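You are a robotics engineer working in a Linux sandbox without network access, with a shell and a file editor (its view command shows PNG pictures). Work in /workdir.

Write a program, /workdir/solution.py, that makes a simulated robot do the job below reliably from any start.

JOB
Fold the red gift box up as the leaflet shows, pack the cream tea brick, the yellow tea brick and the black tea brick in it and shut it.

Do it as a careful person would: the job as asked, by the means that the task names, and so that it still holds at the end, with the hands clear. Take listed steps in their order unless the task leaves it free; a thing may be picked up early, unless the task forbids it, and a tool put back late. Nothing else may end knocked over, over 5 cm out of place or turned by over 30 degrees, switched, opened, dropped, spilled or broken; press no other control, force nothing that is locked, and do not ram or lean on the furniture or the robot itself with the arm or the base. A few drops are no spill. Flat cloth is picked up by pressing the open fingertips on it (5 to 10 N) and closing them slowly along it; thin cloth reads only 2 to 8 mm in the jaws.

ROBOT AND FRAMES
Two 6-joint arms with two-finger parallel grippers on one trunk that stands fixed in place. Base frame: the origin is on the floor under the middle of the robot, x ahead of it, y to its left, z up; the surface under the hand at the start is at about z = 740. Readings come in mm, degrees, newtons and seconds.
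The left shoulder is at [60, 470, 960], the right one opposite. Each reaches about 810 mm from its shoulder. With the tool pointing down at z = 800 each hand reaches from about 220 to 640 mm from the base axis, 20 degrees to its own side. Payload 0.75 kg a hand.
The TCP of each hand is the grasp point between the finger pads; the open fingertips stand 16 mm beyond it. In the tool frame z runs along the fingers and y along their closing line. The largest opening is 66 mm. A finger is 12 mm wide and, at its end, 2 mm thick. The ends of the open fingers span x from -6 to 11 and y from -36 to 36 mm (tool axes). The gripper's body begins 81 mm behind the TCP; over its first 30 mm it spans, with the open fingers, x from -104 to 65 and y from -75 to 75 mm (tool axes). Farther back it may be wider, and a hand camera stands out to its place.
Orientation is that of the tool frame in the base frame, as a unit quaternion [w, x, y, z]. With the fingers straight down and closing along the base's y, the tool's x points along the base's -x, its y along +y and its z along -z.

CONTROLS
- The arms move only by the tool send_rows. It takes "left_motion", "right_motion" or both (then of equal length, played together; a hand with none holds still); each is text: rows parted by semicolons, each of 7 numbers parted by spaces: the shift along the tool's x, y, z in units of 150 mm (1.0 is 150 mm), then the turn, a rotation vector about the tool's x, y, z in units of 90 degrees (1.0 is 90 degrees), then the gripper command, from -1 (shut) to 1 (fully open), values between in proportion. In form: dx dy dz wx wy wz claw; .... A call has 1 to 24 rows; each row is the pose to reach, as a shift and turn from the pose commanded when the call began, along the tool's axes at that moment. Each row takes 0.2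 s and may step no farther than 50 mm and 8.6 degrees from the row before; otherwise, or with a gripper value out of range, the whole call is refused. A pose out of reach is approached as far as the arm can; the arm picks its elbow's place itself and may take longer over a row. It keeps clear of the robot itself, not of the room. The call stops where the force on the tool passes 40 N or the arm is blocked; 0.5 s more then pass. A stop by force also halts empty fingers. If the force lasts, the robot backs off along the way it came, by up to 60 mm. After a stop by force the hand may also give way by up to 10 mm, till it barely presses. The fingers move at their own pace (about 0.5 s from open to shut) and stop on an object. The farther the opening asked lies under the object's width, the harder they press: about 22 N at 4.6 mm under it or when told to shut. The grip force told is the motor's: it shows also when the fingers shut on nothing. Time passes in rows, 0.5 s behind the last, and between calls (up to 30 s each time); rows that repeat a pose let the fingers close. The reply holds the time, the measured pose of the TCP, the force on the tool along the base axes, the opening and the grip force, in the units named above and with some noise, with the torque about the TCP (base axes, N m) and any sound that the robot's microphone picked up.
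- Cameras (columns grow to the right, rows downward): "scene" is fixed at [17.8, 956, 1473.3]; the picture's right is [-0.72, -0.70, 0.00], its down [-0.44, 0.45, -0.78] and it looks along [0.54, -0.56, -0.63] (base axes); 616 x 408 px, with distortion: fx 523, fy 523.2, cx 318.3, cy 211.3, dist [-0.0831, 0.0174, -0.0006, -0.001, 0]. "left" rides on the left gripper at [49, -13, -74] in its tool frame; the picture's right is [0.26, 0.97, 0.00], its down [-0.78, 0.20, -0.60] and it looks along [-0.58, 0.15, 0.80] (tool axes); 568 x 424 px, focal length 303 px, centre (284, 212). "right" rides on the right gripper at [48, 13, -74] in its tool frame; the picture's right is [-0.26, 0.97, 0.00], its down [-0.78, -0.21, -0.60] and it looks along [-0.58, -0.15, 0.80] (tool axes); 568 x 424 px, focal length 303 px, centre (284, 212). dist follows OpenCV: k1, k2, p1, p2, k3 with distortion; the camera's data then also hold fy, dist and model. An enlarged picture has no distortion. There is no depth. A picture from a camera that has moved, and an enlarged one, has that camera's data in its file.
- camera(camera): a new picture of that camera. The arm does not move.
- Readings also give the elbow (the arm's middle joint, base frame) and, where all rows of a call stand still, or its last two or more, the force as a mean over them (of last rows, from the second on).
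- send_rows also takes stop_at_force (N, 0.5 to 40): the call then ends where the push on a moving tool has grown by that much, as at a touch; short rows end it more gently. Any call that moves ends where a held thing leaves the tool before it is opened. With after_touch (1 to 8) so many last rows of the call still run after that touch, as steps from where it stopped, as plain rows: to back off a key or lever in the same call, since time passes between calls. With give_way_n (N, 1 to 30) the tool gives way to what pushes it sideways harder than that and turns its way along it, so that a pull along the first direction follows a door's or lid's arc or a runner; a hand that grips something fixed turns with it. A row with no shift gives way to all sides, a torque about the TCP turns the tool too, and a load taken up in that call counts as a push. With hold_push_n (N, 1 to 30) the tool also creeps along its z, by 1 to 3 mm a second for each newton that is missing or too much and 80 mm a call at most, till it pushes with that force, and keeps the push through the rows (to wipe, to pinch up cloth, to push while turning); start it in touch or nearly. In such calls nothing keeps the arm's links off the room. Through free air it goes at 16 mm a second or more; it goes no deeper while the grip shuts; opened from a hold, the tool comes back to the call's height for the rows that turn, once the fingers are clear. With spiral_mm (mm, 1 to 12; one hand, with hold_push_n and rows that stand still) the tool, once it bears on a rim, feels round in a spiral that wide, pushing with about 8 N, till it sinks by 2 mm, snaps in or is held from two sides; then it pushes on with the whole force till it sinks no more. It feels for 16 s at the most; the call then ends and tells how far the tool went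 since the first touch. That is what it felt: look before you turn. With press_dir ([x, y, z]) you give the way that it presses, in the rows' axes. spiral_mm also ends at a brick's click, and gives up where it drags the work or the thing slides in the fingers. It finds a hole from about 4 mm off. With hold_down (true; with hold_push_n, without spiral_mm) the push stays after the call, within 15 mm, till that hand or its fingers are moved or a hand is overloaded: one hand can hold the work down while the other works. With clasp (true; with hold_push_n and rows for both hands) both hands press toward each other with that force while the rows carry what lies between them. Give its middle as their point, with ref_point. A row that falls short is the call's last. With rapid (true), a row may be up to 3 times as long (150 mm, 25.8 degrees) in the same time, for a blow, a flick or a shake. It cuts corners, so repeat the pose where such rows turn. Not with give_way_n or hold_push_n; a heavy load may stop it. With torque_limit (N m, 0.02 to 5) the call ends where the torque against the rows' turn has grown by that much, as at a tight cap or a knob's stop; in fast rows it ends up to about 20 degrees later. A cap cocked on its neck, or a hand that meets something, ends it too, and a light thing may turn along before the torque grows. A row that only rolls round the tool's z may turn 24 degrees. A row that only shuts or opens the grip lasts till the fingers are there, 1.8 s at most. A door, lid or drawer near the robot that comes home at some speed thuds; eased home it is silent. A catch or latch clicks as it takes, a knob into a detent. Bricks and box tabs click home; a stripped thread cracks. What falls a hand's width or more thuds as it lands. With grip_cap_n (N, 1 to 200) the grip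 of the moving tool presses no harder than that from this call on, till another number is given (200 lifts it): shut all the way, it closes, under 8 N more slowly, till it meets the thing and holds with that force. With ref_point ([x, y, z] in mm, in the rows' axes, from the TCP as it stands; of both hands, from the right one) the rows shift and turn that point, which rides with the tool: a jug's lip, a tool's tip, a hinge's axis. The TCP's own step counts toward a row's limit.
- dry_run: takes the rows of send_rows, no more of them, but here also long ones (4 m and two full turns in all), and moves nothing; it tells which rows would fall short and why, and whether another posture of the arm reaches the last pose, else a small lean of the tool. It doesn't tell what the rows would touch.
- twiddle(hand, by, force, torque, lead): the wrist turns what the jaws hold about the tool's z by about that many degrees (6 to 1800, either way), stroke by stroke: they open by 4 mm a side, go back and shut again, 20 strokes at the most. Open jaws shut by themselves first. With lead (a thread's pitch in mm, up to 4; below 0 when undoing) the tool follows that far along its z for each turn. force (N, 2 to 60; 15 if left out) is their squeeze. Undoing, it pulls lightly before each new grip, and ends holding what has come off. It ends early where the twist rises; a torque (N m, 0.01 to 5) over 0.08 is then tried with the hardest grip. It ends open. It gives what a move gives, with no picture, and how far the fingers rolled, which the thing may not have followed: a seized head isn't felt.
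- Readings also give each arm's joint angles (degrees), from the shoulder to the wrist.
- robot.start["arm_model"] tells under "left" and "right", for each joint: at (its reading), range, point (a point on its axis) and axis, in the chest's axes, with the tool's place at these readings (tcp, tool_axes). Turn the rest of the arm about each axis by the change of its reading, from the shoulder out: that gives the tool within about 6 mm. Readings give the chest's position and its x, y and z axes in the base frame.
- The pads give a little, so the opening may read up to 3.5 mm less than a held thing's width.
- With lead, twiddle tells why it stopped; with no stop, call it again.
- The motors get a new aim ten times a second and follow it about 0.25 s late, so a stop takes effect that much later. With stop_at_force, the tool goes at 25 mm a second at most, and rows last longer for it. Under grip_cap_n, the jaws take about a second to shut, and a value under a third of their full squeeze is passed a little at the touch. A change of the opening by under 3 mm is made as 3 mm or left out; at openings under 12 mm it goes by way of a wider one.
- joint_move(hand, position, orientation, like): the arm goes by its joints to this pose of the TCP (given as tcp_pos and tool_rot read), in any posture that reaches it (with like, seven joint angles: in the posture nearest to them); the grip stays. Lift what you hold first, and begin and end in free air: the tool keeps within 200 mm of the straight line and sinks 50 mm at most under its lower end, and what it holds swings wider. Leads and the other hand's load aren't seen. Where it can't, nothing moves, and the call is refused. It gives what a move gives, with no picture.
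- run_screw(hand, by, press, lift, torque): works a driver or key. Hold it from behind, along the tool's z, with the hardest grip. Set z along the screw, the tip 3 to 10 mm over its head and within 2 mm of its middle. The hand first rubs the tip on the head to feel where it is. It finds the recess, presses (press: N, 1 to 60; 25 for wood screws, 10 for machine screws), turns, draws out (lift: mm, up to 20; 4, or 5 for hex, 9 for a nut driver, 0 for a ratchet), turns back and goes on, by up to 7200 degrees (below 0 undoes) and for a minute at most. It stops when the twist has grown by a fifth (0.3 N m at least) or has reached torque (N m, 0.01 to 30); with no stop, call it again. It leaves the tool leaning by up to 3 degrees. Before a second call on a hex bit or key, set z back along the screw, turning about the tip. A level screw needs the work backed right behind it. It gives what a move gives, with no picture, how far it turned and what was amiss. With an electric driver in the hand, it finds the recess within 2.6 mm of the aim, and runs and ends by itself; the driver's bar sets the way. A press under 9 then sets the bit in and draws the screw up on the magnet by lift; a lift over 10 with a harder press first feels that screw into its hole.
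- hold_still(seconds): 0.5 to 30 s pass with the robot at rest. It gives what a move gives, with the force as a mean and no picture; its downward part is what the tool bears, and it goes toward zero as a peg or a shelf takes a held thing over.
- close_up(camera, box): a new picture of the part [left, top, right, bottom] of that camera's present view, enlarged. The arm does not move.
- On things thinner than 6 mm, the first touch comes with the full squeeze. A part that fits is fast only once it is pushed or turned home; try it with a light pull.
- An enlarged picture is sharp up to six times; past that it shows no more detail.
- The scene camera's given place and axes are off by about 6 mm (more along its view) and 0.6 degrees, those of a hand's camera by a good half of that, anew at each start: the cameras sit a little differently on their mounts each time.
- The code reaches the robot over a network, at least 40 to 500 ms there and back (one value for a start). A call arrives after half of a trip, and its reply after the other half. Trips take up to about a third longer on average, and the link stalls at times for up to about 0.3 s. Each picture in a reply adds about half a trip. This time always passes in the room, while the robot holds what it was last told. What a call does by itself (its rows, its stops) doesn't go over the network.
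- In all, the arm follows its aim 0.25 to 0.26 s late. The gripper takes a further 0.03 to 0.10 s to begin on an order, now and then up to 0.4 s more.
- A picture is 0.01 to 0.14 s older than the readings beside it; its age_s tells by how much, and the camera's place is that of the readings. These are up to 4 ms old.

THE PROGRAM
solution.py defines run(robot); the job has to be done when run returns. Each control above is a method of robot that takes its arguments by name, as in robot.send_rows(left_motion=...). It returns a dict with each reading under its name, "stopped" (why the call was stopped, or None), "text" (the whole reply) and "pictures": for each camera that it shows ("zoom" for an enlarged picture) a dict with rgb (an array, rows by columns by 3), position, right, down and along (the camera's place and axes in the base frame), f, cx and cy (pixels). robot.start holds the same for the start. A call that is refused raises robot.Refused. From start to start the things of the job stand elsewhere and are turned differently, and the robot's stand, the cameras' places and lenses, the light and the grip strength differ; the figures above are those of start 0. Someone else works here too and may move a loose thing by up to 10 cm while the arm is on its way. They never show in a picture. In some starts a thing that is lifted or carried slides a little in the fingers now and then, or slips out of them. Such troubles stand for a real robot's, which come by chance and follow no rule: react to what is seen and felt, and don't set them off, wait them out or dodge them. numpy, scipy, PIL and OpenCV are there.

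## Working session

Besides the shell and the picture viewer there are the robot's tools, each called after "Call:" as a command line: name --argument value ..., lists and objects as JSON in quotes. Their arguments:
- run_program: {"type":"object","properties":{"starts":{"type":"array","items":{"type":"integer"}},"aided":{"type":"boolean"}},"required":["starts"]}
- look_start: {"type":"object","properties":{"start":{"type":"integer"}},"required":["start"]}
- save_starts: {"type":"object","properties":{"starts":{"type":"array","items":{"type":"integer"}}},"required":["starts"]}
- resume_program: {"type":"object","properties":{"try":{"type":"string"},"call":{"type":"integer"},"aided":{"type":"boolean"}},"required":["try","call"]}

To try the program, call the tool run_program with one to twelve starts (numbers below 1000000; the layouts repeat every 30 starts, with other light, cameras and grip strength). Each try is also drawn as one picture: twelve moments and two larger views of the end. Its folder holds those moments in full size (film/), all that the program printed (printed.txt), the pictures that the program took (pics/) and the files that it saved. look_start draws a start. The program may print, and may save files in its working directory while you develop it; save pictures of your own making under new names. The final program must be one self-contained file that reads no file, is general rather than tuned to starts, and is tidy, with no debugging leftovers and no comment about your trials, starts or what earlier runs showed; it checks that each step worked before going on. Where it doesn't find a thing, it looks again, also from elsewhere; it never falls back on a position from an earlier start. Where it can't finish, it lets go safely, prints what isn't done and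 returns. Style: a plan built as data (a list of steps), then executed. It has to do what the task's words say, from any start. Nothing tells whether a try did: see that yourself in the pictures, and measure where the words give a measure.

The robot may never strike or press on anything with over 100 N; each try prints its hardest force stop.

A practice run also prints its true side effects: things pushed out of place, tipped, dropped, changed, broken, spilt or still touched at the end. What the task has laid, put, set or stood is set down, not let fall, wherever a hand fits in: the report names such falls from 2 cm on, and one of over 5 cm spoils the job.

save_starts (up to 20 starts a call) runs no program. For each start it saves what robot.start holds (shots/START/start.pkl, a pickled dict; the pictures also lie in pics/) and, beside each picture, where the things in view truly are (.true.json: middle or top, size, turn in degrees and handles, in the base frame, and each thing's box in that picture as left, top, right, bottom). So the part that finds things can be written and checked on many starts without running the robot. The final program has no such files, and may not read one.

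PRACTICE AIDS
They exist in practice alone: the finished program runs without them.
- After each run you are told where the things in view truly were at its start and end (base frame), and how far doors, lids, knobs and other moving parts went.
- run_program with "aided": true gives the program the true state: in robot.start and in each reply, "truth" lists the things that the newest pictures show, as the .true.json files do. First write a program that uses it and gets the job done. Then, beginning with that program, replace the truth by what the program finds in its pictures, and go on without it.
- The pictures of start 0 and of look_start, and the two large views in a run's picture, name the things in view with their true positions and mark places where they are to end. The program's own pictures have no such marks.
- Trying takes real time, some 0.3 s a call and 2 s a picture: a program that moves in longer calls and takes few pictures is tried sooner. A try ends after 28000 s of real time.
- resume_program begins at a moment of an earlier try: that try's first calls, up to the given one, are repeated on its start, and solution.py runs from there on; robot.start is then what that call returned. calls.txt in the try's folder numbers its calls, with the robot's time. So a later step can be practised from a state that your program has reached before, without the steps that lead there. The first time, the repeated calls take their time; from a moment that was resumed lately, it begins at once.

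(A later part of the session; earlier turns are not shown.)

```bash
cd /workdir && cat src/e_arm.py src/f_belief.py
```

```text
# ---------------------------------------------------------------- the arms

HANDS = ("left", "right")
OTHER = {"left": "right", "right": "left"}
SIGN = {"left": -1, "right": 1}                 # along the box's U
FULL_OPENING = 66.0
JOINTS = [0, 1, 3, 4, 5, 6]
UPPER_ARM, FOREARM, HAND = np.array([59.55, 0, 300.0]), 300.0, 199.7
TOOL_AT_ZERO = np.array([[0.0, 0, 1], [0, 1, 0], [-1, 0, 0]])
TIP = np.array([3.2, 0.0, 16.0])                # the middle between the fingertips, in the tool frame


def from_reading(position, quaternion):
    w, x, y, z = quaternion
    return pose(Rotation.from_quat([x, y, z, w]).as_matrix(), position)


def camera_mount(hand):
    side = 1 if hand == "left" else -1
    return pose(spin(2, -90 - 14.88 * side) @ spin(0, 36.6) @ spin(2, 180), (48.55, -12.9 * side, -74.8))


def finger_hull(side, opening):
    """The corners of one finger in the tool frame."""
    rings = [(16, -1.7, 8.1, 0, 2), (-39, -21, 19.5, 5, 26), (-56, -28, 27, 7, 27), (-81, -22, 22, 9, 30)]
    return np.array([(x, side * (opening / 2 + y), z) for z, x0, x1, y0, y1 in rings for x in (x0, x1) for y in (y0, y1)])


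def block(xs, ys, zs):
    return np.array([(x, y, z) for x in xs for y in ys for z in zs], float)


HAND_BLOCKS = [block((-36, 36), (-75, 75), (-112, -81)), block((34, 65), (-28, 28), (-92, -62)),
               block((-135, -75), (-25, 25), (-150, -92)), block((-80, 30), (-32, 32), (-215, -110))]


class Chain:
    """The six joints of one arm."""

    def __init__(self, hand, start):
        model = start["arm_model"][hand]
        self.mirror = -1 if hand == "left" else 1
        self.shoulder = np.add(start["chest position"], model["point"][1])
        self.range = np.array(model["range"])[JOINTS]

    def forward(self, q):
        """The tool's pose, and a point on each joint's axis with its direction."""
        m = self.mirror
        R1 = spin(2, m * q[0])
        R3 = R1 @ spin(1, q[1] + q[2] - 90)
        R4 = R3 @ spin(0, m * q[3])
        R5 = R4 @ spin(1, q[4])
        elbow = self.shoulder + R1 @ spin(1, q[1]) @ UPPER_ARM
        wrist = elbow + FOREARM * R3[:, 0]
        return (pose(R5 @ spin(0, m * q[5]) @ TOOL_AT_ZERO, wrist + HAND * R5[:, 0]),
                np.array([self.shoulder, self.shoulder, elbow, wrist, wrist, wrist]),
                np.array([m * UP, R1[:, 1], R1[:, 1], m * R3[:, 0], R4[:, 1], m * R5[:, 0]]))

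    def inverse(self, T):
        """The joint angles for a pose, elbow up and wrist bent down, and their least distance from a limit."""
        m, upper = self.mirror, np.linalg.norm(UPPER_ARM)
        wrist = T[:3, 3] - HAND * T[:3, 2] - self.shoulder
        far = np.linalg.norm(wrist)
        excess = max(far - upper - FOREARM, 0)
        bend = np.arccos(np.clip((far ** 2 - upper ** 2 - FOREARM ** 2) / (2 * upper * FOREARM), -1, 1))
        lean = np.arctan2(np.hypot(*wrist[:2]), wrist[2]) - np.arctan2(FOREARM * np.sin(bend), upper + FOREARM * np.cos(bend))
        crank = np.arctan2(UPPER_ARM[0], UPPER_ARM[2])
        q = np.degrees([m * np.arctan2(wrist[1], wrist[0]), lean - crank, bend + crank, 0, 0, 0])
        W = (spin(2, m * q[0]) @ spin(1, q[1] + q[2] - 90)).T @ T[:3, :3] @ TOOL_AT_ZERO.T
        q[3:] = np.degrees([m * np.arctan2(W[1, 0], -W[2, 0]), np.arccos(np.clip(W[0, 0], -1, 1)), m * np.arctan2(W[0, 1], W[0, 2])])
        room = min((q - self.range[:, 0]).min(), (self.range[:, 1] - q).min(), np.degrees(bend) - 10 - excess, q[4] - 8)
        return q, float(room)

    def load(self, q):
        """The torque (N m) of the arm's weight on each joint."""
        T, points, directions = self.forward(q)
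        torque = np.zeros(6)
        for middle, weight, joints in (((points[1] + points[2]) / 2, 8.8, 2), ((points[2] + points[3]) / 2, 8.8, 4),
                                       ((points[3] + T[:3, 3]) / 2 - 12 * T[:3, 0], 9.8, 6)):
            lever = middle - points[:joints]
            torque[:joints] += weight * (lever[:, 0] * directions[:joints, 1] - lever[:, 1] * directions[:joints, 0]) / 1000
        return torque

    def hulls(self, q, opening):
        """Convex parts that enclose the arm; the first two are the fingers."""
        T, points, directions = self.forward(q)
        parts = [apply(T, part) for part in [finger_hull(1, opening), finger_hull(-1, opening)] + HAND_BLOCKS]
        for a, b in ((points[1], points[2]), (points[2], points[3])):
            link = pose(axes(b - a, directions[1]), a)
            parts.append(apply(link, block((-45, 45), (-50, 50), (-40, np.linalg.norm(b - a) + 30))))
        return parts


# ---------------------------------------------------------------- what is known

TABLE = 740.0


def carries(fold, name):
    return name is not None and (name == fold or carries(fold, PANELS[name].parent))


CARRIES = np.array([[carries(fold, name) for fold in FOLDS] for name in PANELS], float)


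def turn_effect(point, axis):
    """What one degree about an axis does to all points, as a shift at the origin and a turn."""
    turn = np.radians(axis)
    return np.r_[np.cross(point, turn), turn]


def pose_effects(T):
    return np.column_stack([np.r_[a, 0, 0, 0] for a in T[:3, :3].T] + [turn_effect(T[:3, 3], a) for a in T[:3, :3].T])


class Belief:
    """A Kalman filter over the errors of arms and cameras, the box's pose and its fold angles."""

    GIVING = [1, 2, 4]

    def __init__(self, chains):
        spreads = {"scene": [6, 6, 10, 0.6, 0.6, 0.6], "table": [3], "box": [0] * 6, "folds": [0] * len(FOLDS)}
        for hand in HANDS:
            spreads[hand + " joints"] = [2, 1, 1, 3, 3, 3]
            spreads[hand + " give"] = [0.04, 0.06, 0.2]
            spreads[hand + " mount"] = [2.5, 2.5, 3.5, 0.35, 0.35, 0.35]
        ends = np.cumsum([len(s) for s in spreads.values()])
        self.at = {name: np.arange(end - len(s), end) for (name, s), end in zip(spreads.items(), ends)}
        self.prior = np.concatenate(list(spreads.values()))
        self.chains = chains
        self.forget()

    def forget(self):
        self.x, self.P = np.zeros(len(self.prior)), np.diag(self.prior ** 2.0)
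        self.x[self.at["table"]] = TABLE

    @property
    def state(self):
        return self.x.copy(), self.P.copy()

    @state.setter
    def state(self, state):
        self.x, self.P = (part.copy() for part in state)

    @property
    def table(self):
        return float(self.x[self.at["table"]][0])

    @property
    def box(self):
        x, y, yaw, lift, roll, pitch = self.x[self.at["box"]]
        return flat(x, y, yaw, self.table + lift) @ pose(spin(0, roll) @ spin(1, pitch))

    @property
    def angles(self):
        return dict(zip(FOLDS, self.x[self.at["folds"]]))

    def loosen(self, part, spread):
        self.P[self.at[part], self.at[part]] += np.square(spread)

    def reset(self, index, value, spread):
        self.x[index] = value
        self.P[index, :] = self.P[:, index] = 0
        self.P[index, index] = np.square(spread)

    def set_box(self, T, mm, degrees):
        self.reset(self.at["box"], [T[0, 3], T[1, 3], yaw_of(T), 0, 0, 0], [mm, mm, degrees, 0.05, 0.02, 0.02])

    def expect(self, angles, spread):
        for fold, angle in angles.items():
            self.reset(self.at["folds"][FOLDS.index(fold)], angle, spread)

    def joint_error(self, hand, q):
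        error = self.x[self.at[hand + " joints"]].copy()
        error[self.GIVING] += self.x[self.at[hand + " give"]] * self.extra_load(hand, q)
        return error

    def extra_load(self, hand, q):
        return self.chains[hand].load(q)[self.GIVING] - [9, 4, 0]

    def tool(self, hand, q):
        """Where the tool truly is when its joints read q."""
        return self.chains[hand].forward(q + self.joint_error(hand, q))[0]

    def camera(self, view):
        """The true pose of a picture's camera, and how each unknown moves it."""
        effects = np.zeros((6, len(self.x)))
        if view.name == "scene":
            T = view.read @ twist(self.x[self.at["scene"]])
            effects[:, self.at["scene"]] = pose_effects(T)
            return T, effects
        hand, chain = view.name, self.chains[view.name]
        q = chain.inverse(view.read @ inv(camera_mount(hand)))[0]
        tool, points, directions = chain.forward(q + self.joint_error(hand, q))
        T = tool @ camera_mount(hand) @ twist(self.x[self.at[hand + " mount"]])
        joints = np.column_stack([turn_effect(p, d) for p, d in zip(points, directions)])
        effects[:, self.at[hand + " joints"]] = joints
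        effects[:, self.at[hand + " give"]] = joints[:, self.GIVING] * self.extra_load(hand, q)
        effects[:, self.at[hand + " mount"]] = pose_effects(T)
        return T, effects

    @staticmethod
    def levers(view, camera, points, normal):
        """Pixels of points, and how far a shift and a turn of them moves each along its normal in the picture."""
        seen = apply(inv(camera), points)
        pull = normal * view.f / seen[:, 2:]
        pull = np.c_[pull, -np.sum(pull * seen[:, :2], 1) / seen[:, 2]] @ camera[:3, :3].T
        return view.project(seen), np.c_[pull, np.cross(points, pull)]

    def rim_misses(self, view, wobble, match):
        """How far (pixels) matched rim points lie off their targets, and the slopes of that."""
        index, normal, target = match[:3]
        points, owners = RIM[index], RIM_OWNER[index]
        camera, effects = self.camera(view)
        camera, box, poses = camera @ twist(wobble), self.box, panel_poses(self.angles)
        pixels, levers = self.levers(view, camera, apply(box, place_points(poses, points, owners)), normal)
        effects = -effects
        effects[2, self.at["table"]] = 1
        effects[:, self.at["box"]] = pose_effects(flat(*box[:2, 3], 0, box[2, 3]))[:, [0, 1, 5, 2, 3, 4]]
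        effects[:, self.at["box"][4:]] = pose_effects(box)[:, 3:5]
        creases = [(box @ poses[fold], PANELS[fold]) for fold in FOLDS]
        effects[:, self.at["folds"]] = np.column_stack([turn_effect(apply(T, p.pivot), T[:3, :3] @ p.axis) for T, p in creases])
        slopes = levers @ effects
        slopes[:, self.at["folds"]] *= CARRIES[owners]
        return np.sum((pixels - target) * normal, 1), slopes, -levers @ pose_effects(camera)

    def see_box(self, views, reaches):
        """Takes in pictures of the box; returns how many rim points are where the model puts them, and out of how many."""
        n, mean = len(self.x), self.x.copy()
        wobble = np.tile([0.4, 0.4, 0.4, 0.08, 0.08, 0.08], len(views))
        prior = linalg.block_diag(self.P, np.diag(wobble ** 2))
        values, vectors = np.linalg.eigh(prior)
        root = vectors * np.sqrt(np.maximum(values, 0))
        z, matches = np.zeros(len(prior)), []
        for reach in reaches:
            for turn in range(3):
                change = root @ z
                self.x, wobbles = mean + change[:n], change[n:].reshape(-1, 6)
                if turn == 0:
                    matches = [match_rim(view, inv(self.box) @ self.camera(view)[0] @ twist(w), self.angles, reach)
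                               for view, w in zip(views, wobbles)]
                H, g, misses = np.eye(len(z)), z.copy(), []
                for k, view in enumerate(views):
                    miss, slopes, own = self.rim_misses(view, wobbles[k], matches[k])
                    J = slopes @ root[:n] + own @ root[n + 6 * k:n + 6 * k + 6]
                    width = np.clip(np.linalg.norm(J, axis=1), 0.8, max(reach / 4, 0.8))
                    weight = matches[k].found / (1 + (miss / width) ** 2) ** 2 / (1.5 * width) ** 2
                    H += J.T @ (weight[:, None] * J)
                    g += J.T @ (weight * miss)
                    misses.append(miss)
                z = z - np.linalg.solve(H, g)
        self.x = mean + (root @ z)[:n]
        self.P = root[:n] @ np.linalg.solve(H, root[:n].T)
        met = np.concatenate([(match.found & (np.abs(miss) < 1.5))[match.broad] for match, miss in zip(matches, misses)])
        return met.sum(), len(met)

    def update(self, miss, slopes, noise):
        gain = np.linalg.solve(slopes @ self.P @ slopes.T + np.diag(np.square(noise)), slopes @ self.P).T
        self.x = self.x - gain @ miss
        self.P = self.P - gain @ slopes @ self.P

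    def see_fingers(self, view):
        """Finds how the camera sits on its mount from the outline of the open fingers."""
        index = self.at[view.name + " mount"]
        edges = [((-1.68, 33, 15.9), (-0.349, 0.094, -1), np.arange(3, 45, 2.0)), ((-1.68, 33, 15.9), (1, 0, 0), np.arange(2, 9.0)),
                 ((8.14, 35, 15.9), (0.206, 0.419, -1), np.arange(3, 36, 1.5))]
        rows = np.array([np.array([np.add(a, np.multiply(s, d)), d, (2, 42, -5)]) * [1, side, 1]
                         for side in (1, -1) for a, d, steps in edges for s in steps])
        points, along, core = rows[:, 0], rows[:, 1], rows[:, 2]
        mean, P, brightness = self.x.copy(), self.P.copy(), view.smooth.max(2)
        for reach in (22, 22, 12, 6, 3, 3):
            camera = camera_mount(view.name) @ twist(self.x[index])
            pixels, ahead, middle = (view.project(apply(inv(camera), p)) for p in (points, points + along, core))
            normal = (ahead - pixels)[:, ::-1] * [1, -1]
            normal *= np.sign(np.sum((pixels - middle) * normal, 1, keepdims=True)) / np.linalg.norm(normal, axis=1, keepdims=True)
            steps = np.arange(-reach - 0.5, reach + 0.51, 0.25)
            profile = view.sample(brightness, pixels[:, None] + steps[:, None] * normal[:, None])
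            rise = profile[:, 4:] - profile[:, :-4]
            miss = -steps[2:-2][np.argmax(rise / (profile[:, :-4] + 30) ** 0.3, 1)]
            slopes = np.zeros((len(miss), len(mean)))
            slopes[:, index] = -self.levers(view, camera, points, normal)[1] @ pose_effects(camera)
            noise = np.maximum(reach / 3, 1.5) * (1 + (4 * miss / reach) ** 2) + 100 * (rise.max(1) < 4)
            before = miss + slopes @ (mean - self.x)
            self.x, self.P = mean.copy(), P.copy()
            self.update(before, slopes, noise)
        return float(np.mean(np.abs(miss) < 1))
```

```bash
cd /workdir && cat src/g_rig.py src/h_look.py
```

```text
# ---------------------------------------------------------------- moving

SAG = np.array([0, 0.16, 0.06, 0.6, 0.1, 2.0])              # degrees for each N m of the arm's weight
SOFTNESS = np.array([0.15, 0.2, 0.14, 0.5, 0.2, 2.0])       # degrees for each N m from outside
STICTION = np.array([0.14, 0.45, 0.14, 0.14, 0.22, 0.16])   # degrees by which a joint trails without load
STICTION_LOAD = np.array([0, 0.075, 0.06, 0, 0, 0])
NO_PUSH = np.zeros(3)
NO_CAP = 200

# A true pose of the tool, the opening there (None leaves it) and the force that the fingertips exert.
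Way = namedtuple("Way", "pose opening push", defaults=(None, NO_PUSH))


def placed(T, ways):
    return [Way(T @ way.pose, way.opening, T[:3, :3] @ way.push) for way in ways]


def limited(force, most):
    return force * min(1.0, most / (np.linalg.norm(force) + 1e-9))


def pieces(A, B, mm, degrees):
    step = untwist(inv(A) @ B)
    return int(max(np.linalg.norm(step[:3]) / mm, np.linalg.norm(step[3:]) / degrees)) + 1


class Arm:
    """Turns wanted true poses into aims that allow for the arm's errors, sag and friction."""

    def __init__(self, hand, chain, belief, start):
        self.hand, self.chain, self.belief = hand, chain, belief
        self.note(start)
        self.sent, self.opening = self.q.copy(), FULL_OPENING
        self.aim = None                         # the pose that the robot holds as its command
        self.trend = np.zeros(6)                # which way each joint last moved
        self.pressing = 0.0                     # the force with which it holds the box down

    def note(self, reply):
        hand = self.hand
        self.q = self.chain.inverse(from_reading(reply[hand + "_tcp_pos"], reply[hand + "_tool_rot"]))[0]
        self.joints = list(reply[hand + "_joint angles"])
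        self.width = reply[hand + "_gripper_width"]
        self.force = float(np.linalg.norm(reply[hand + "_wrist_force"]))

    @property
    def tool(self):
        return self.belief.tool(self.hand, self.q)

    @property
    def tip(self):
        return apply(self.tool, TIP)

    @property
    def goal(self):
        return self.belief.tool(self.hand, self.sent)

    def hulls(self):
        return self.chain.hulls(self.q + self.belief.joint_error(self.hand, self.q), self.width)

    def room(self, T):
        """By how many degrees the joints stay inside their ranges at this pose."""
        q, room = self.chain.inverse(T)
        reading = q - self.belief.joint_error(self.hand, q)
        return min(room, self.chain.inverse(self.chain.forward(reading)[0])[1])

    def reading_for(self, T):
        q, room = self.chain.inverse(T)
        if room < -6:
            raise Trouble(f"the {self.hand} hand does not reach {np.round(T[:3, 3])}")
        return q - self.belief.joint_error(self.hand, q)

    def levers(self, q):
        T, points, directions = self.chain.forward(q)
        return np.cross(directions, apply(T, TIP) - points) / 1000

    def stiffness(self):
        """The force (N) that each mm of lag of the fingertips stands for."""
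        J = self.levers(self.q)
        return np.linalg.inv(1000 * J.T @ (np.radians(SOFTNESS)[:, None] * J) + 0.1 * np.eye(3))

    def aim_for(self, q, push):
        """The pose to ask for next so that the joints come to this reading and push with this force."""
        load = self.chain.load(q)
        self.trend, self.sent = np.clip(self.trend + (q - self.sent) / 0.06, -1, 1), q
        friction = self.trend * (STICTION + STICTION_LOAD * np.abs(load))
        return self.chain.forward(q - SAG * load + friction + SOFTNESS * (self.levers(q) @ push))[0]

    def track(self, ways, speed):
        """Rows (reading, opening, push) through these ways, at most `speed` mm apart."""
        start, was, rows = self.goal, self.opening, []
        for way in ways:
            opening = was if way.opening is None else min(way.opening, FULL_OPENING)
            count = pieces(start, way.pose, speed, speed / 3)
            rows += [(self.reading_for(blend(start, way.pose, s)), was + s * (opening - was), way.push)
                     for s in np.arange(1, count + 1) / count]
            start, was = way.pose, opening
        return rows

    def words(self, rows):
        """The text for rows of (aim, opening), which then count as sent."""
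        numbers = [np.r_[untwist(inv(self.aim) @ aim) / ([150] * 3 + [90] * 3), 2 * opening / FULL_OPENING - 1]
                   for aim, opening in rows]
        self.aim, self.opening = rows[-1]
        return "; ".join(" ".join(f"{value:.6f}" for value in row) for row in numbers)


class Rig:
    """The robot and what is known about it, the box and the bricks."""

    def __init__(self, robot):
        self.robot = robot
        chains = {hand: Chain(hand, robot.start) for hand in HANDS}
        self.belief = Belief(chains)
        self.arms = {hand: Arm(hand, chains[hand], self.belief, robot.start) for hand in HANDS}
        self.adrift = set(HANDS)                # hands whose command is only known roughly
        self.bricks = {}                        # the pose of each colour's brick as last seen
        self.clicks = 0
        for arm in self.arms.values():
            arm.aim = arm.chain.forward(arm.q)[0]

    def note(self, reply):
        for arm in self.arms.values():
            arm.note(reply)
        self.clicks += sum(line.count("click") for line in reply["text"].splitlines() if line.startswith("heard"))

    def anchor(self, hand):
        """Rows count from the robot's command, which a stop changes; a move by the joints sets it anew."""
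        arm = self.arms[hand]
        arm.sent, arm.trend = arm.q.copy(), np.zeros(6)
        aim = arm.aim_for(arm.sent, NO_PUSH)
        x, y, z, w = Rotation.from_matrix(aim[:3, :3]).as_quat().tolist()
        try:
            reply = self.robot.joint_move(hand=hand, position=aim[:3, 3].tolist(), orientation=[w, x, y, z], like=arm.joints)
            self.note(reply)
            done = not reply["stopped"]
        except self.robot.Refused:
            done = False
        arm.aim = aim if done else arm.chain.forward(arm.q)[0]
        self.adrift = self.adrift - {hand} if done else self.adrift | {hand}

    def play(self, tracks, cap=None):
        """Plays the rows of one or both hands together. A stop for something leaving the fingers does not end them."""
        count = max(len(track) for track in tracks.values())
        tracks = {hand: track + track[-1:] * (count - len(track)) for hand, track in tracks.items()}
        rows, last = [], {hand: self.arms[hand].aim for hand in tracks}
        for k in range(count):
            now = {hand: self.arms[hand].aim_for(track[k][0], track[k][2]) for hand, track in tracks.items()}
            parts = max(pieces(last[hand], now[hand], 48, 8) for hand in tracks)
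            rows += [(k, {hand: blend(last[hand], now[hand], (j + 1) / parts) for hand in tracks}) for j in range(parts)]
            last = now
        for first in range(0, len(rows), 20):
            batch = rows[first:first + 20]
            motions = {hand + "_motion": self.arms[hand].words([(aims[hand], track[k][1]) for k, aims in batch])
                       for hand, track in tracks.items()}
            reply = self.robot.send_rows(**motions, **({} if cap is None else {"grip_cap_n": cap}))
            self.note(reply)
            if reply["stopped"] or "out of reach" in reply["text"]:
                for hand in HANDS:
                    self.anchor(hand)
                slip = re.search(r"stopped in row (\d+).*left the tool", reply["text"])
                if not slip:
                    raise Trouble(reply["stopped"] or "a hand fell short of its pose")
                k = batch[min(int(slip[1]), len(batch) - 1)][0]
                return self.play({hand: track[k:] for hand, track in tracks.items()})

    def go(self, hand, ways, speed=12.0, cap=None):
        """Moves a hand through ways of the base frame; a hand that holds the box down leans against its push."""
        tracks, holder = {hand: self.arms[hand].track(ways, speed)}, self.arms[OTHER[hand]]
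        if holder.pressing and cap is None:
            tracks[holder.hand] = [(holder.sent, holder.opening, limited(-0.6 * push * [1, 1, 0], 0.35 * holder.pressing)
                                    - holder.pressing * UP) for _, _, push in tracks[hand]]
        self.play(tracks, cap)

    def work(self, hand, ways, **how):
        """The same for ways of the box frame."""
        self.go(hand, placed(self.belief.box, ways), **how)

    def swing(self, hand, goal, opening=None):
        """Goes by the joints to a pose, never lower than the lower end of the way."""
        if hand in self.adrift:
            self.anchor(hand)
        arm = self.arms[hand]
        start, end, rows = arm.sent, arm.reading_for(goal), []
        level = min(apply(arm.goal, TIP)[2], apply(goal, TIP)[2])
        count = int(np.max(np.abs(end - start) / [4.5, 4.5, 4.5, 7, 7, 7.5])) + 2
        for s in np.arange(1, count + 1) / count:
            q = start + (end - start) * (2 * s + 1 - np.cos(np.pi * s)) / 4
            T = self.belief.tool(hand, q)
            raised = shift(max(level - apply(T, TIP)[2], 0) * UP) @ T
            if raised[2, 3] > T[2, 3] + 1 and arm.room(raised) > 0:
                q = arm.reading_for(raised)
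            rows.append((q, arm.opening if opening is None else opening, NO_PUSH))
        self.play({hand: rows})


# ---------------------------------------------------------------- looking

STAND = block((-100, 180), (-600, 600), (800, 840))         # the plate that the arms stand on
WIDE, USUAL, CLOSE = (60, 45, 30, 20, 14, 9, 6, 4, 3), (28, 20, 14, 9, 6, 4, 3), (6, 4, 3)
ENOUGH = 20
SEARCH_SPOTS = [(400, -110), (520, -60), (400, -250), (330, 20), (560, -200), (480, 100), (260, -160)]
CALIBRATION = [(340, 25, 0, 0), (280, 25, 0, 70), (260, 45, 40, 0), (280, 25, 0, -70), (260, 45, -40, 0)]


def viewpoint(arm, target, far, tilt, veer=0.0, roll=0.0):
    """A pose from which the hand's camera sees a target from afar, looking outward from its shoulder."""
    out = bearing(target - arm.chain.shoulder)
    for more in range(12):
        way = out + veer * (1 - more / 11)
        R = rot(heading(way + 90), -min(tilt + 4 * more, 60)) @ axes(-UP, heading(way + 90))
        eye = target - (far + 12 * more) * R[:, 2]
        R = R @ spin(2, roll) @ spin(1, 23)
        T = pose(R, eye - R @ camera_mount(arm.hand)[:3, 3])
        if arm.room(T) > 5:
            return T
    raise Trouble(f"the {arm.hand} hand cannot look at {np.round(target)}")


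def stow(rig, hand):
    """Takes a hand out of the other's way."""
    rig.swing(hand, pose(axes(-UP, V), (340, -SIGN[hand] * 420, TABLE + 270)), FULL_OPENING)


def take(rig, name):
    """A picture in which the arms, their stand and the bricks are marked as hiding what is behind them."""
    view = View(name, rig.robot.camera(camera=name)["pictures"][name])
    hulls = [part for hand, arm in rig.arms.items() for part in arm.hulls()[:2 if hand == name else None]]
    view.hide(rig.belief.camera(view)[0], hulls + [STAND])
    return view


def take_of_box(rig, name):
    view = take(rig, name)
    view.hide(rig.belief.camera(view)[0], [apply(T, block((-23, 23), (-39, 39), (0, 19))) for T in rig.bricks.values()], 2)
    return view


def fit_box(belief, views, reaches):
    """Takes in pictures of the box if they agree with the model; returns by how many rim points they speak for it."""
    before = belief.state
    met, tried = belief.see_box(views, reaches)
    vote = met - 1.5 * (tried - met)
    if vote < ENOUGH:
        belief.state = before
    return vote


def seek_box(belief, views, near, radius):
    """Looks for the box anywhere round a point of the table."""
    before, fits = belief.state, []
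    guesses = [T for view in views for T in search_box(view, belief.camera(view)[0], belief.angles, near, radius)]
    for guess in guesses:
        belief.set_box(guess, 12, 5)
        fits.append((fit_box(belief, views, USUAL), belief.state))
        belief.state = before
    vote, state = max(fits, key=lambda fit: fit[0])
    if vote > 3 * ENOUGH:
        belief.state = state
    return vote > 3 * ENOUGH


def find_box(rig):
    """Looks with the fixed camera, then with the arms out of its way, then with the hands' cameras."""
    belief, middle = rig.belief, np.array([420, 150, rig.belief.table])
    if seek_box(belief, [take_of_box(rig, "scene")], middle, 300):
        return
    for hand in HANDS:
        stow(rig, hand)
    if seek_box(belief, [take_of_box(rig, "scene")], middle, 300):
        return
    for hand, y in (("left", 220), ("left", 60), ("right", 0), ("left", 350)):
        spot = np.array([430, y, belief.table])
        rig.swing(hand, viewpoint(rig.arms[hand], spot, 380, 25))
        found = seek_box(belief, [take_of_box(rig, hand)], spot, 200)
        stow(rig, hand)
        if found:
            return
    raise Trouble("the red box is nowhere in sight")


def calibrate(rig, reaches=USUAL):
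    """Each hand in turn looks at the blank in several postures, which shows the errors of its joints."""
    belief = rig.belief
    for hand in HANDS:
        stow(rig, hand)
    for hand in HANDS:
        good = 0
        for view in CALIBRATION:
            rig.swing(hand, viewpoint(rig.arms[hand], apply(belief.box, MIDDLE), *view))
            good += fit_box(belief, [take_of_box(rig, hand)], reaches) >= ENOUGH
        stow(rig, hand)
        if good < len(CALIBRATION) - 1:
            raise Trouble(f"the pictures of the {hand} hand do not agree")


def get_bearings(rig):
    """From no knowledge: finds how the cameras sit, where the blank lies and how the arms err."""
    rig.belief.forget()
    for hand in HANDS:
        rig.belief.see_fingers(View(hand, rig.robot.start["pictures"][hand]))
    find_box(rig)
    calibrate(rig, WIDE)


def look(rig, hand):
    """A last look from close by, which takes out what is left of the arm's error there."""
    rig.belief.loosen(hand + " joints", 0.1)
    rig.belief.loosen("box", [1, 1, 0.4, 0, 0, 0])
    if fit_box(rig.belief, [take_of_box(rig, hand)], USUAL[1:]) < -ENOUGH:
        raise Trouble("the box is not as it was last seen")


def agreement(belief, views, angles):
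    """How well the box with these fold angles explains the pictures."""
    score = 0.0
    for view in views:
        match = match_rim(view, inv(belief.box) @ belief.camera(view)[0], angles, 3)
        score += np.sum(match.found * np.exp(-0.2 * match.offset ** 2) - 0.4)
    return score


def bent(angles, fold):
    """Whether a panel has left the table."""
    return abs(angles[fold]) > 2 or angles.get(PANELS[fold].parent, 0) > 15


def scan(belief, views, angles, folds):
    """These angles, with each of the folds in turn set to where it explains the pictures best."""
    angles = dict(angles)
    for fold in folds:
        angles[fold] = max([angles[fold], *range(0, 125, 3)],
                           key=lambda angle: agreement(belief, views, {**angles, fold: angle}) + 6 * (angle == angles[fold]))
    return angles


def survey(rig, folds=()):
    """Both hands step back and look at the box; these folds are sought over their whole range."""
    belief = rig.belief
    for attempt in range(2):
        for hand in HANDS:
            rig.swing(hand, viewpoint(rig.arms[hand], apply(belief.box, MIDDLE + 20 * UP), 420, 40), FULL_OPENING)
            belief.loosen(hand + " joints", 0.05)
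        views = [take_of_box(rig, hand) for hand in HANDS]
        belief.loosen("box", [6, 6, 2, 0, 0, 0])
        belief.loosen("folds", [3 if bent(belief.angles, fold) else 0.05 for fold in FOLDS])
        before, expected = belief.state, belief.angles
        if fit_box(belief, views, USUAL) > 3 * ENOUGH or seek_box(belief, views, belief.box[:3, 3], 160):
            break
        if attempt:
            raise Trouble("the box does not look as it should")
        find_box(rig)
    box, fits = belief.box, [(agreement(belief, views, belief.angles), belief.state)]
    for angles in [scan(belief, views, start, folds) for start in (expected, belief.angles) if folds]:
        belief.state = before
        belief.set_box(box, 2, 1)
        belief.expect({fold: angles[fold] for fold in FOLDS if fold in folds or bent(angles, fold)}, 3)
        belief.see_box(views, CLOSE)
        fits.append((agreement(belief, views, belief.angles), belief.state))
    belief.state = max(fits, key=lambda fit: fit[0])[1]


def spot(rig, plane, radius):
    """The bricks that the right hand's camera sees on a plane."""
    view = take(rig, "right")
    found = spot_bricks(view, rig.belief.camera(view)[0], plane, radius)
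    return {colour: T for colour, (_, T) in found.items()}


def find_brick(rig, colour):
    """Where a brick lies; if that is not known, the right hand looks over the table from place to place."""
    for x, y in SEARCH_SPOTS:
        if colour in rig.bricks:
            break
        middle = np.array([x, y, rig.belief.table])
        stow(rig, "left")
        rig.swing("right", viewpoint(rig.arms["right"], middle, 320, 18), FULL_OPENING)
        rig.bricks = {**spot(rig, shift(middle), 230), **rig.bricks}
    if colour not in rig.bricks:
        raise Trouble(f"the {colour} brick is nowhere in sight")
    return rig.bricks[colour]
```

```bash
cd /workdir && cat src/i_moves.py
```

```text
# ---------------------------------------------------------------- handling the box

HALF_TURN = about(TIP, UP, 180)
HAND_CORNERS = np.vstack(HAND_BLOCKS)
KEEP_OUT = np.array([[(-900, -900, 0), (900, 900, TABLE)], [(-900, -900, 0), (180, 900, TABLE + 95)],
                     [(600, -900, 0), (900, -175, TABLE + 150)], [(600, 240, 0), (900, 900, TABLE + 265)]])
HUB = np.array([423.0, 30.0, 0.0])              # the blank's middle goes here to be turned

# Where closed fingertips press the box down; the hand leans toward a heading and is rolled about its axis.
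Hold = namedtuple("Hold", "spot toward lean roll force")


def leaning(toward, lean, roll=0.0):
    """Axes of a hand that leans toward a heading; with no roll its fingers close along that heading."""
    return rot(heading(toward + 90), lean) @ axes(-UP, heading(toward + roll))


def tip_at(R, point, opening=0.0):
    """The pose with the fingertip on the tool's +y side at a point."""
    return pose(R, point - R @ (TIP + opening / 2 * V))


def straddle(toward, lean, point, opening, push=NO_PUSH):
    """A leaning hand with its lower fingertip at a point."""
    return Way(tip_at(leaning(toward, lean), point, opening), opening, np.array(push, float))


def on_panel(name, angles, point):
    """Where a point of the flat blank comes to lie, kept off the table, and the way that its panel folds there."""
    T = panel_poses(angles)[name]
    return np.maximum(apply(T, point), [-np.inf, -np.inf, 1.5]), T[:3, 2]


def moved(way, by):
    return way._replace(pose=shift(by) @ way.pose)


def backed(way, by):
    return Way(way.pose @ shift(-by * UP), way.opening)


def space(T):
    """How far the hand's body keeps from the table, the robot's stand and the table's far corners."""
    corners = apply(T, HAND_CORNERS)[:, None]
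    return np.maximum(KEEP_OUT[:, 0] - corners, corners - KEEP_OUT[:, 1]).max(2).min()


def handy(rig, hand, ways):
    """These ways of the box frame or the same with the tool half turned, whichever suits the joints and the room."""
    arm = rig.arms[hand]

    def ease(option):
        poses = [rig.belief.box @ way.pose for way in option]
        rolls = [arm.chain.inverse(T)[0][5] for T in poses]
        return min(20, *map(arm.room, poses), *map(space, poses)) - np.abs(rolls).max() / 20 - 50 * (np.ptp(rolls) > 270)

    return max((ways, [way._replace(pose=way.pose @ HALF_TURN) for way in ways]), key=ease)


def raised(rig, hand, T):
    """A pose lifted clear of the box, leaning toward the shoulder where the arm needs that."""
    arm = rig.arms[hand]
    level = rig.belief.table + max(np.vstack(outlines(rig.belief.angles))[:, 2].max() + 55, 100)
    T = shift(max(level - apply(T, TIP)[2], 0) * UP) @ T
    for _ in range(10):
        if arm.room(T) > 3:
            break
        T = about(apply(T, TIP), np.cross(UP, arm.chain.shoulder - T[:3, 3]), 2) @ T
    return T


def rise(rig, hand):
    arm = rig.arms[hand]
    T = raised(rig, hand, arm.goal)
    if T[2, 3] > arm.goal[2, 3] + 2:
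        rig.go(hand, [Way(T)], speed=25)


def travel(rig, hand, way):
    """Up, over the box and down to a way of the base frame."""
    rise(rig, hand)
    rig.swing(hand, raised(rig, hand, way.pose), way.opening)
    rig.go(hand, [Way(way.pose)], speed=18)


def approach(rig, hand, way):
    """Goes to a way of the box frame that is just short of the work, and looks."""
    travel(rig, hand, placed(rig.belief.box, [way])[0])
    look(rig, hand)


def withdraw(rig, hand, by=40):
    """Backs off along the fingers."""
    rig.arms[hand].pressing = 0.0
    rig.go(hand, [backed(Way(rig.arms[hand].goal), by)], speed=16)


def hold(rig, hand, how):
    """Presses the box to the table; the force reading, friction and all, is kept well under the robot's limit."""
    arm, way = rig.arms[hand], Way(tip_at(leaning(how.toward, how.lean, how.roll), how.spot), 0)
    approach(rig, hand, moved(way, 14 * UP))
    rig.work(hand, [way._replace(push=-share * how.force * UP) for share in (0.35, 0.7)])
    arm.pressing = float(np.clip(0.7 * how.force + 0.8 * (30 - arm.force), 10, how.force))


def slide_in(rig, hand, start, end):
    """Feels for the table with a fingertip, then slides that just above it, where it cannot dig in."""
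    rig.work(hand, [start._replace(push=-3 * UP)])
    level = (apply(inv(rig.belief.box), rig.arms[hand].tip) - apply(start.pose, TIP))[2]
    rig.work(hand, [moved(Way(way.pose), (np.clip(level, -2, 2) + 1.6) * UP) for way in (start, end)], speed=6)


def pinch(rig, hand, way, widths, cap=NO_CAP):
    """Shuts the fingers at a way of the box frame and checks what they hold."""
    rig.work(hand, [way._replace(opening=0)] * 2, cap=cap)
    check_grip(rig, hand, widths)


def check_grip(rig, hand, widths):
    if not widths[0] < rig.arms[hand].width < widths[1]:
        raise Trouble(f"the {hand} hand does not hold what it should (opening {rig.arms[hand].width:.0f} mm)")


def release(rig, hand, opening):
    rig.go(hand, [Way(rig.arms[hand].goal, opening)] * 2, cap=NO_CAP)
    withdraw(rig, hand)


def follow(rig, hand, ways, chunk=3, within=3.0, tries=2, extra=NO_PUSH):
    """Follows ways of the box frame against a load: what the fingertips lag behind is added to the push."""
    arm, ways = rig.arms[hand], placed(rig.belief.box, ways)
    for first in range(0, len(ways), chunk):
        part = ways[first:first + chunk]
        for _ in range(tries):
            pushed = [way._replace(push=limited(way.push + extra, 22)) for way in part]
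            rig.go(hand, pushed)
            lag = apply(part[-1].pose, TIP) - arm.tip
            extra = pushed[-1].push - part[-1].push + 0.7 * arm.stiffness() @ lag
            if np.linalg.norm(lag) < within:
                break
            part = part[-1:]
    return extra


WALL_WIDTHS, EAR_WIDTHS = (0.6, 9), (35, 42.5)


def edge_grip(angles, name, v):
    """Fingers over the top edge of a raised side or ear."""
    s = np.sign(PANELS[name].pivot[0])
    return panel_poses(angles)[name] @ tip_at(axes(-s * U, UP), np.array([s * 127.2, v, MID]))


def pinch_edge(rig, hand, grip):
    approach(rig, hand, Way(shift(34 * UP) @ grip, 26))
    rig.work(hand, [Way(grip)])
    pinch(rig, hand, Way(grip), WALL_WIDTHS)


def ear_grip(side, lean):
    """Fingertips on the table at both edges of a flat back ear."""
    return tip_at(leaning(90, lean, 90), np.array([SIGN[side] * 124, 78, 5 * abs(np.sin(np.radians(lean)))]))


def pinch_ear(rig, hand, grip):
    """The inner fingertip slides over the back wall till it drops into the slit beside the ear."""
    tip = apply(grip, TIP)
    tilted = Way(shift(2.3 * UP) @ about(tip, np.sign(tip[0]) * V, 1.7) @ grip, 53, -5 * UP)
    approach(rig, hand, Way(shift(22 * UP) @ grip, 53))
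    rig.work(hand, [Way(shift(6 * UP) @ tilted.pose)])
    rig.work(hand, [tilted] * 2 + [tilted._replace(opening=39.5)] * 4 + [Way(grip, 39.5, -5 * UP)] * 2, cap=18)
    pinch(rig, hand, Way(grip, 0, -4 * UP), EAR_WIDTHS, cap=18)


def box_path(start, goal):
    """Poses in small steps from start to goal; a large turn is made on the hub."""
    turn, ends = wrap(yaw_of(goal) - yaw_of(start)), [apply(T, MIDDLE) for T in (start, goal)]
    hub = HUB + ends[0][2] * UP
    stations = [(ends[0], 0)] + [(hub, 0), (hub, turn)] * (abs(turn) > 20) + [(ends[1], turn)]
    path = [start]
    for (a, yaw_a), (b, yaw_b) in zip(stations, stations[1:]):
        count = int(max(np.linalg.norm(b - a) / 12, abs(yaw_b - yaw_a) / 4)) + 1
        path += [pose(spin(2, yaw_of(start) + yaw_a + s * (yaw_b - yaw_a)), a + s * (b - a)) @ shift(-MIDDLE)
                 for s in np.arange(1, count + 1) / count]
    return path


def handles(angles):
    """Grips to move the box by, the upright ones first: a side's wall once it stands, else its flat back ear."""
    for lean in (0, 12, -12, 22, -22) if angles["back"] < 15 else (0, -12, -22):
        for side in HANDS:
            stands = angles[side + " side"] > 60
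            wall = edge_grip(angles, side + " side", 0)
            grip = about(apply(wall, TIP), -U, lean) @ wall if stands else ear_grip(side, lean)
            if stands or angles[side + " side"] < 20:
                yield from ((stands, T) for T in (grip, grip @ HALF_TURN))


def range_of(arm, path, grip):
    """Through how many poses of the box's path an arm can keep this grip."""
    roll = None
    for k, box in enumerate(path):
        T = box @ grip
        was, roll = roll, arm.chain.inverse(T)[0][5]
        if arm.room(T) < 4 or T[0, 3] < 280 or space(T) < 15 or was is not None and abs(roll - was) > 90:
            return k
    return len(path)


def is_at(box, place, mm=15, degrees=5):
    return np.linalg.norm(apply(box, MIDDLE)[:2] - apply(place, MIDDLE)[:2]) < mm and abs(wrap(yaw_of(box) - yaw_of(place))) < degrees


def bring(rig, place):
    """Slides and turns the box to a place, in as many pulls as the arms' reach calls for."""
    belief = rig.belief
    for _ in range(8):
        if is_at(belief.box, place):
            return
        goal = shift(belief.table * UP) @ place
        path = box_path(belief.box, goal)
        count, hand, stands, grip = max(((range_of(arm, path, grip), hand, stands, grip) for stands, grip in handles(belief.angles)
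                                         for hand, arm in rig.arms.items()), key=lambda option: option[0])
        if count < min(4, len(path)):
            draw_near(rig, apply(belief.box, MID * UP), HUB)
        else:
            stow(rig, OTHER[hand])
            (pinch_edge if stands else pinch_ear)(rig, hand, grip)
            path = [belief.box] + path[1:count]
            rig.go(hand, [Way(shift(2 * UP) @ box @ grip) for box in path] + [Way(path[-1] @ grip)], speed=16)
            belief.set_box(path[-1], 3, 2)
            release(rig, hand, rig.arms[hand].width + 16)
            rise(rig, hand)
        survey(rig)
    raise Trouble("the box does not come to its place")


def draw_near(rig, point, toward):
    """Drags a thing that no grip reaches toward a place, with the closed fingertips pressed on a point of its top."""
    hand = min(HANDS, key=lambda name: np.linalg.norm(point - rig.arms[name].chain.shoulder))
    arm, by = rig.arms[hand], limited((toward - point) * [1, 1, 0], 130)

    def ease(T):
        poses = [shift(step) @ T for step in (0 * UP, 20 * UP, by)]
        return min(6, *map(arm.room, poses)) + min(20, *map(space, poses)) / 8 - T[2, 2] - abs(arm.chain.inverse(T)[0][5]) / 180

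    T = max((tip_at(leaning(bearing(arm.chain.shoulder - point), lean, roll), point)
             for lean in range(20, 51, 6) for roll in range(0, 360, 30)), key=ease)
    stow(rig, OTHER[hand])
    travel(rig, hand, Way(shift(12 * UP) @ T, 0))
    rig.go(hand, [Way(T, 0, -8 * UP), Way(T, 0, -15 * UP), Way(shift(by) @ T, 0, -15 * UP + 6 * unit(by))])
    withdraw(rig, hand)
    rise(rig, hand)
```

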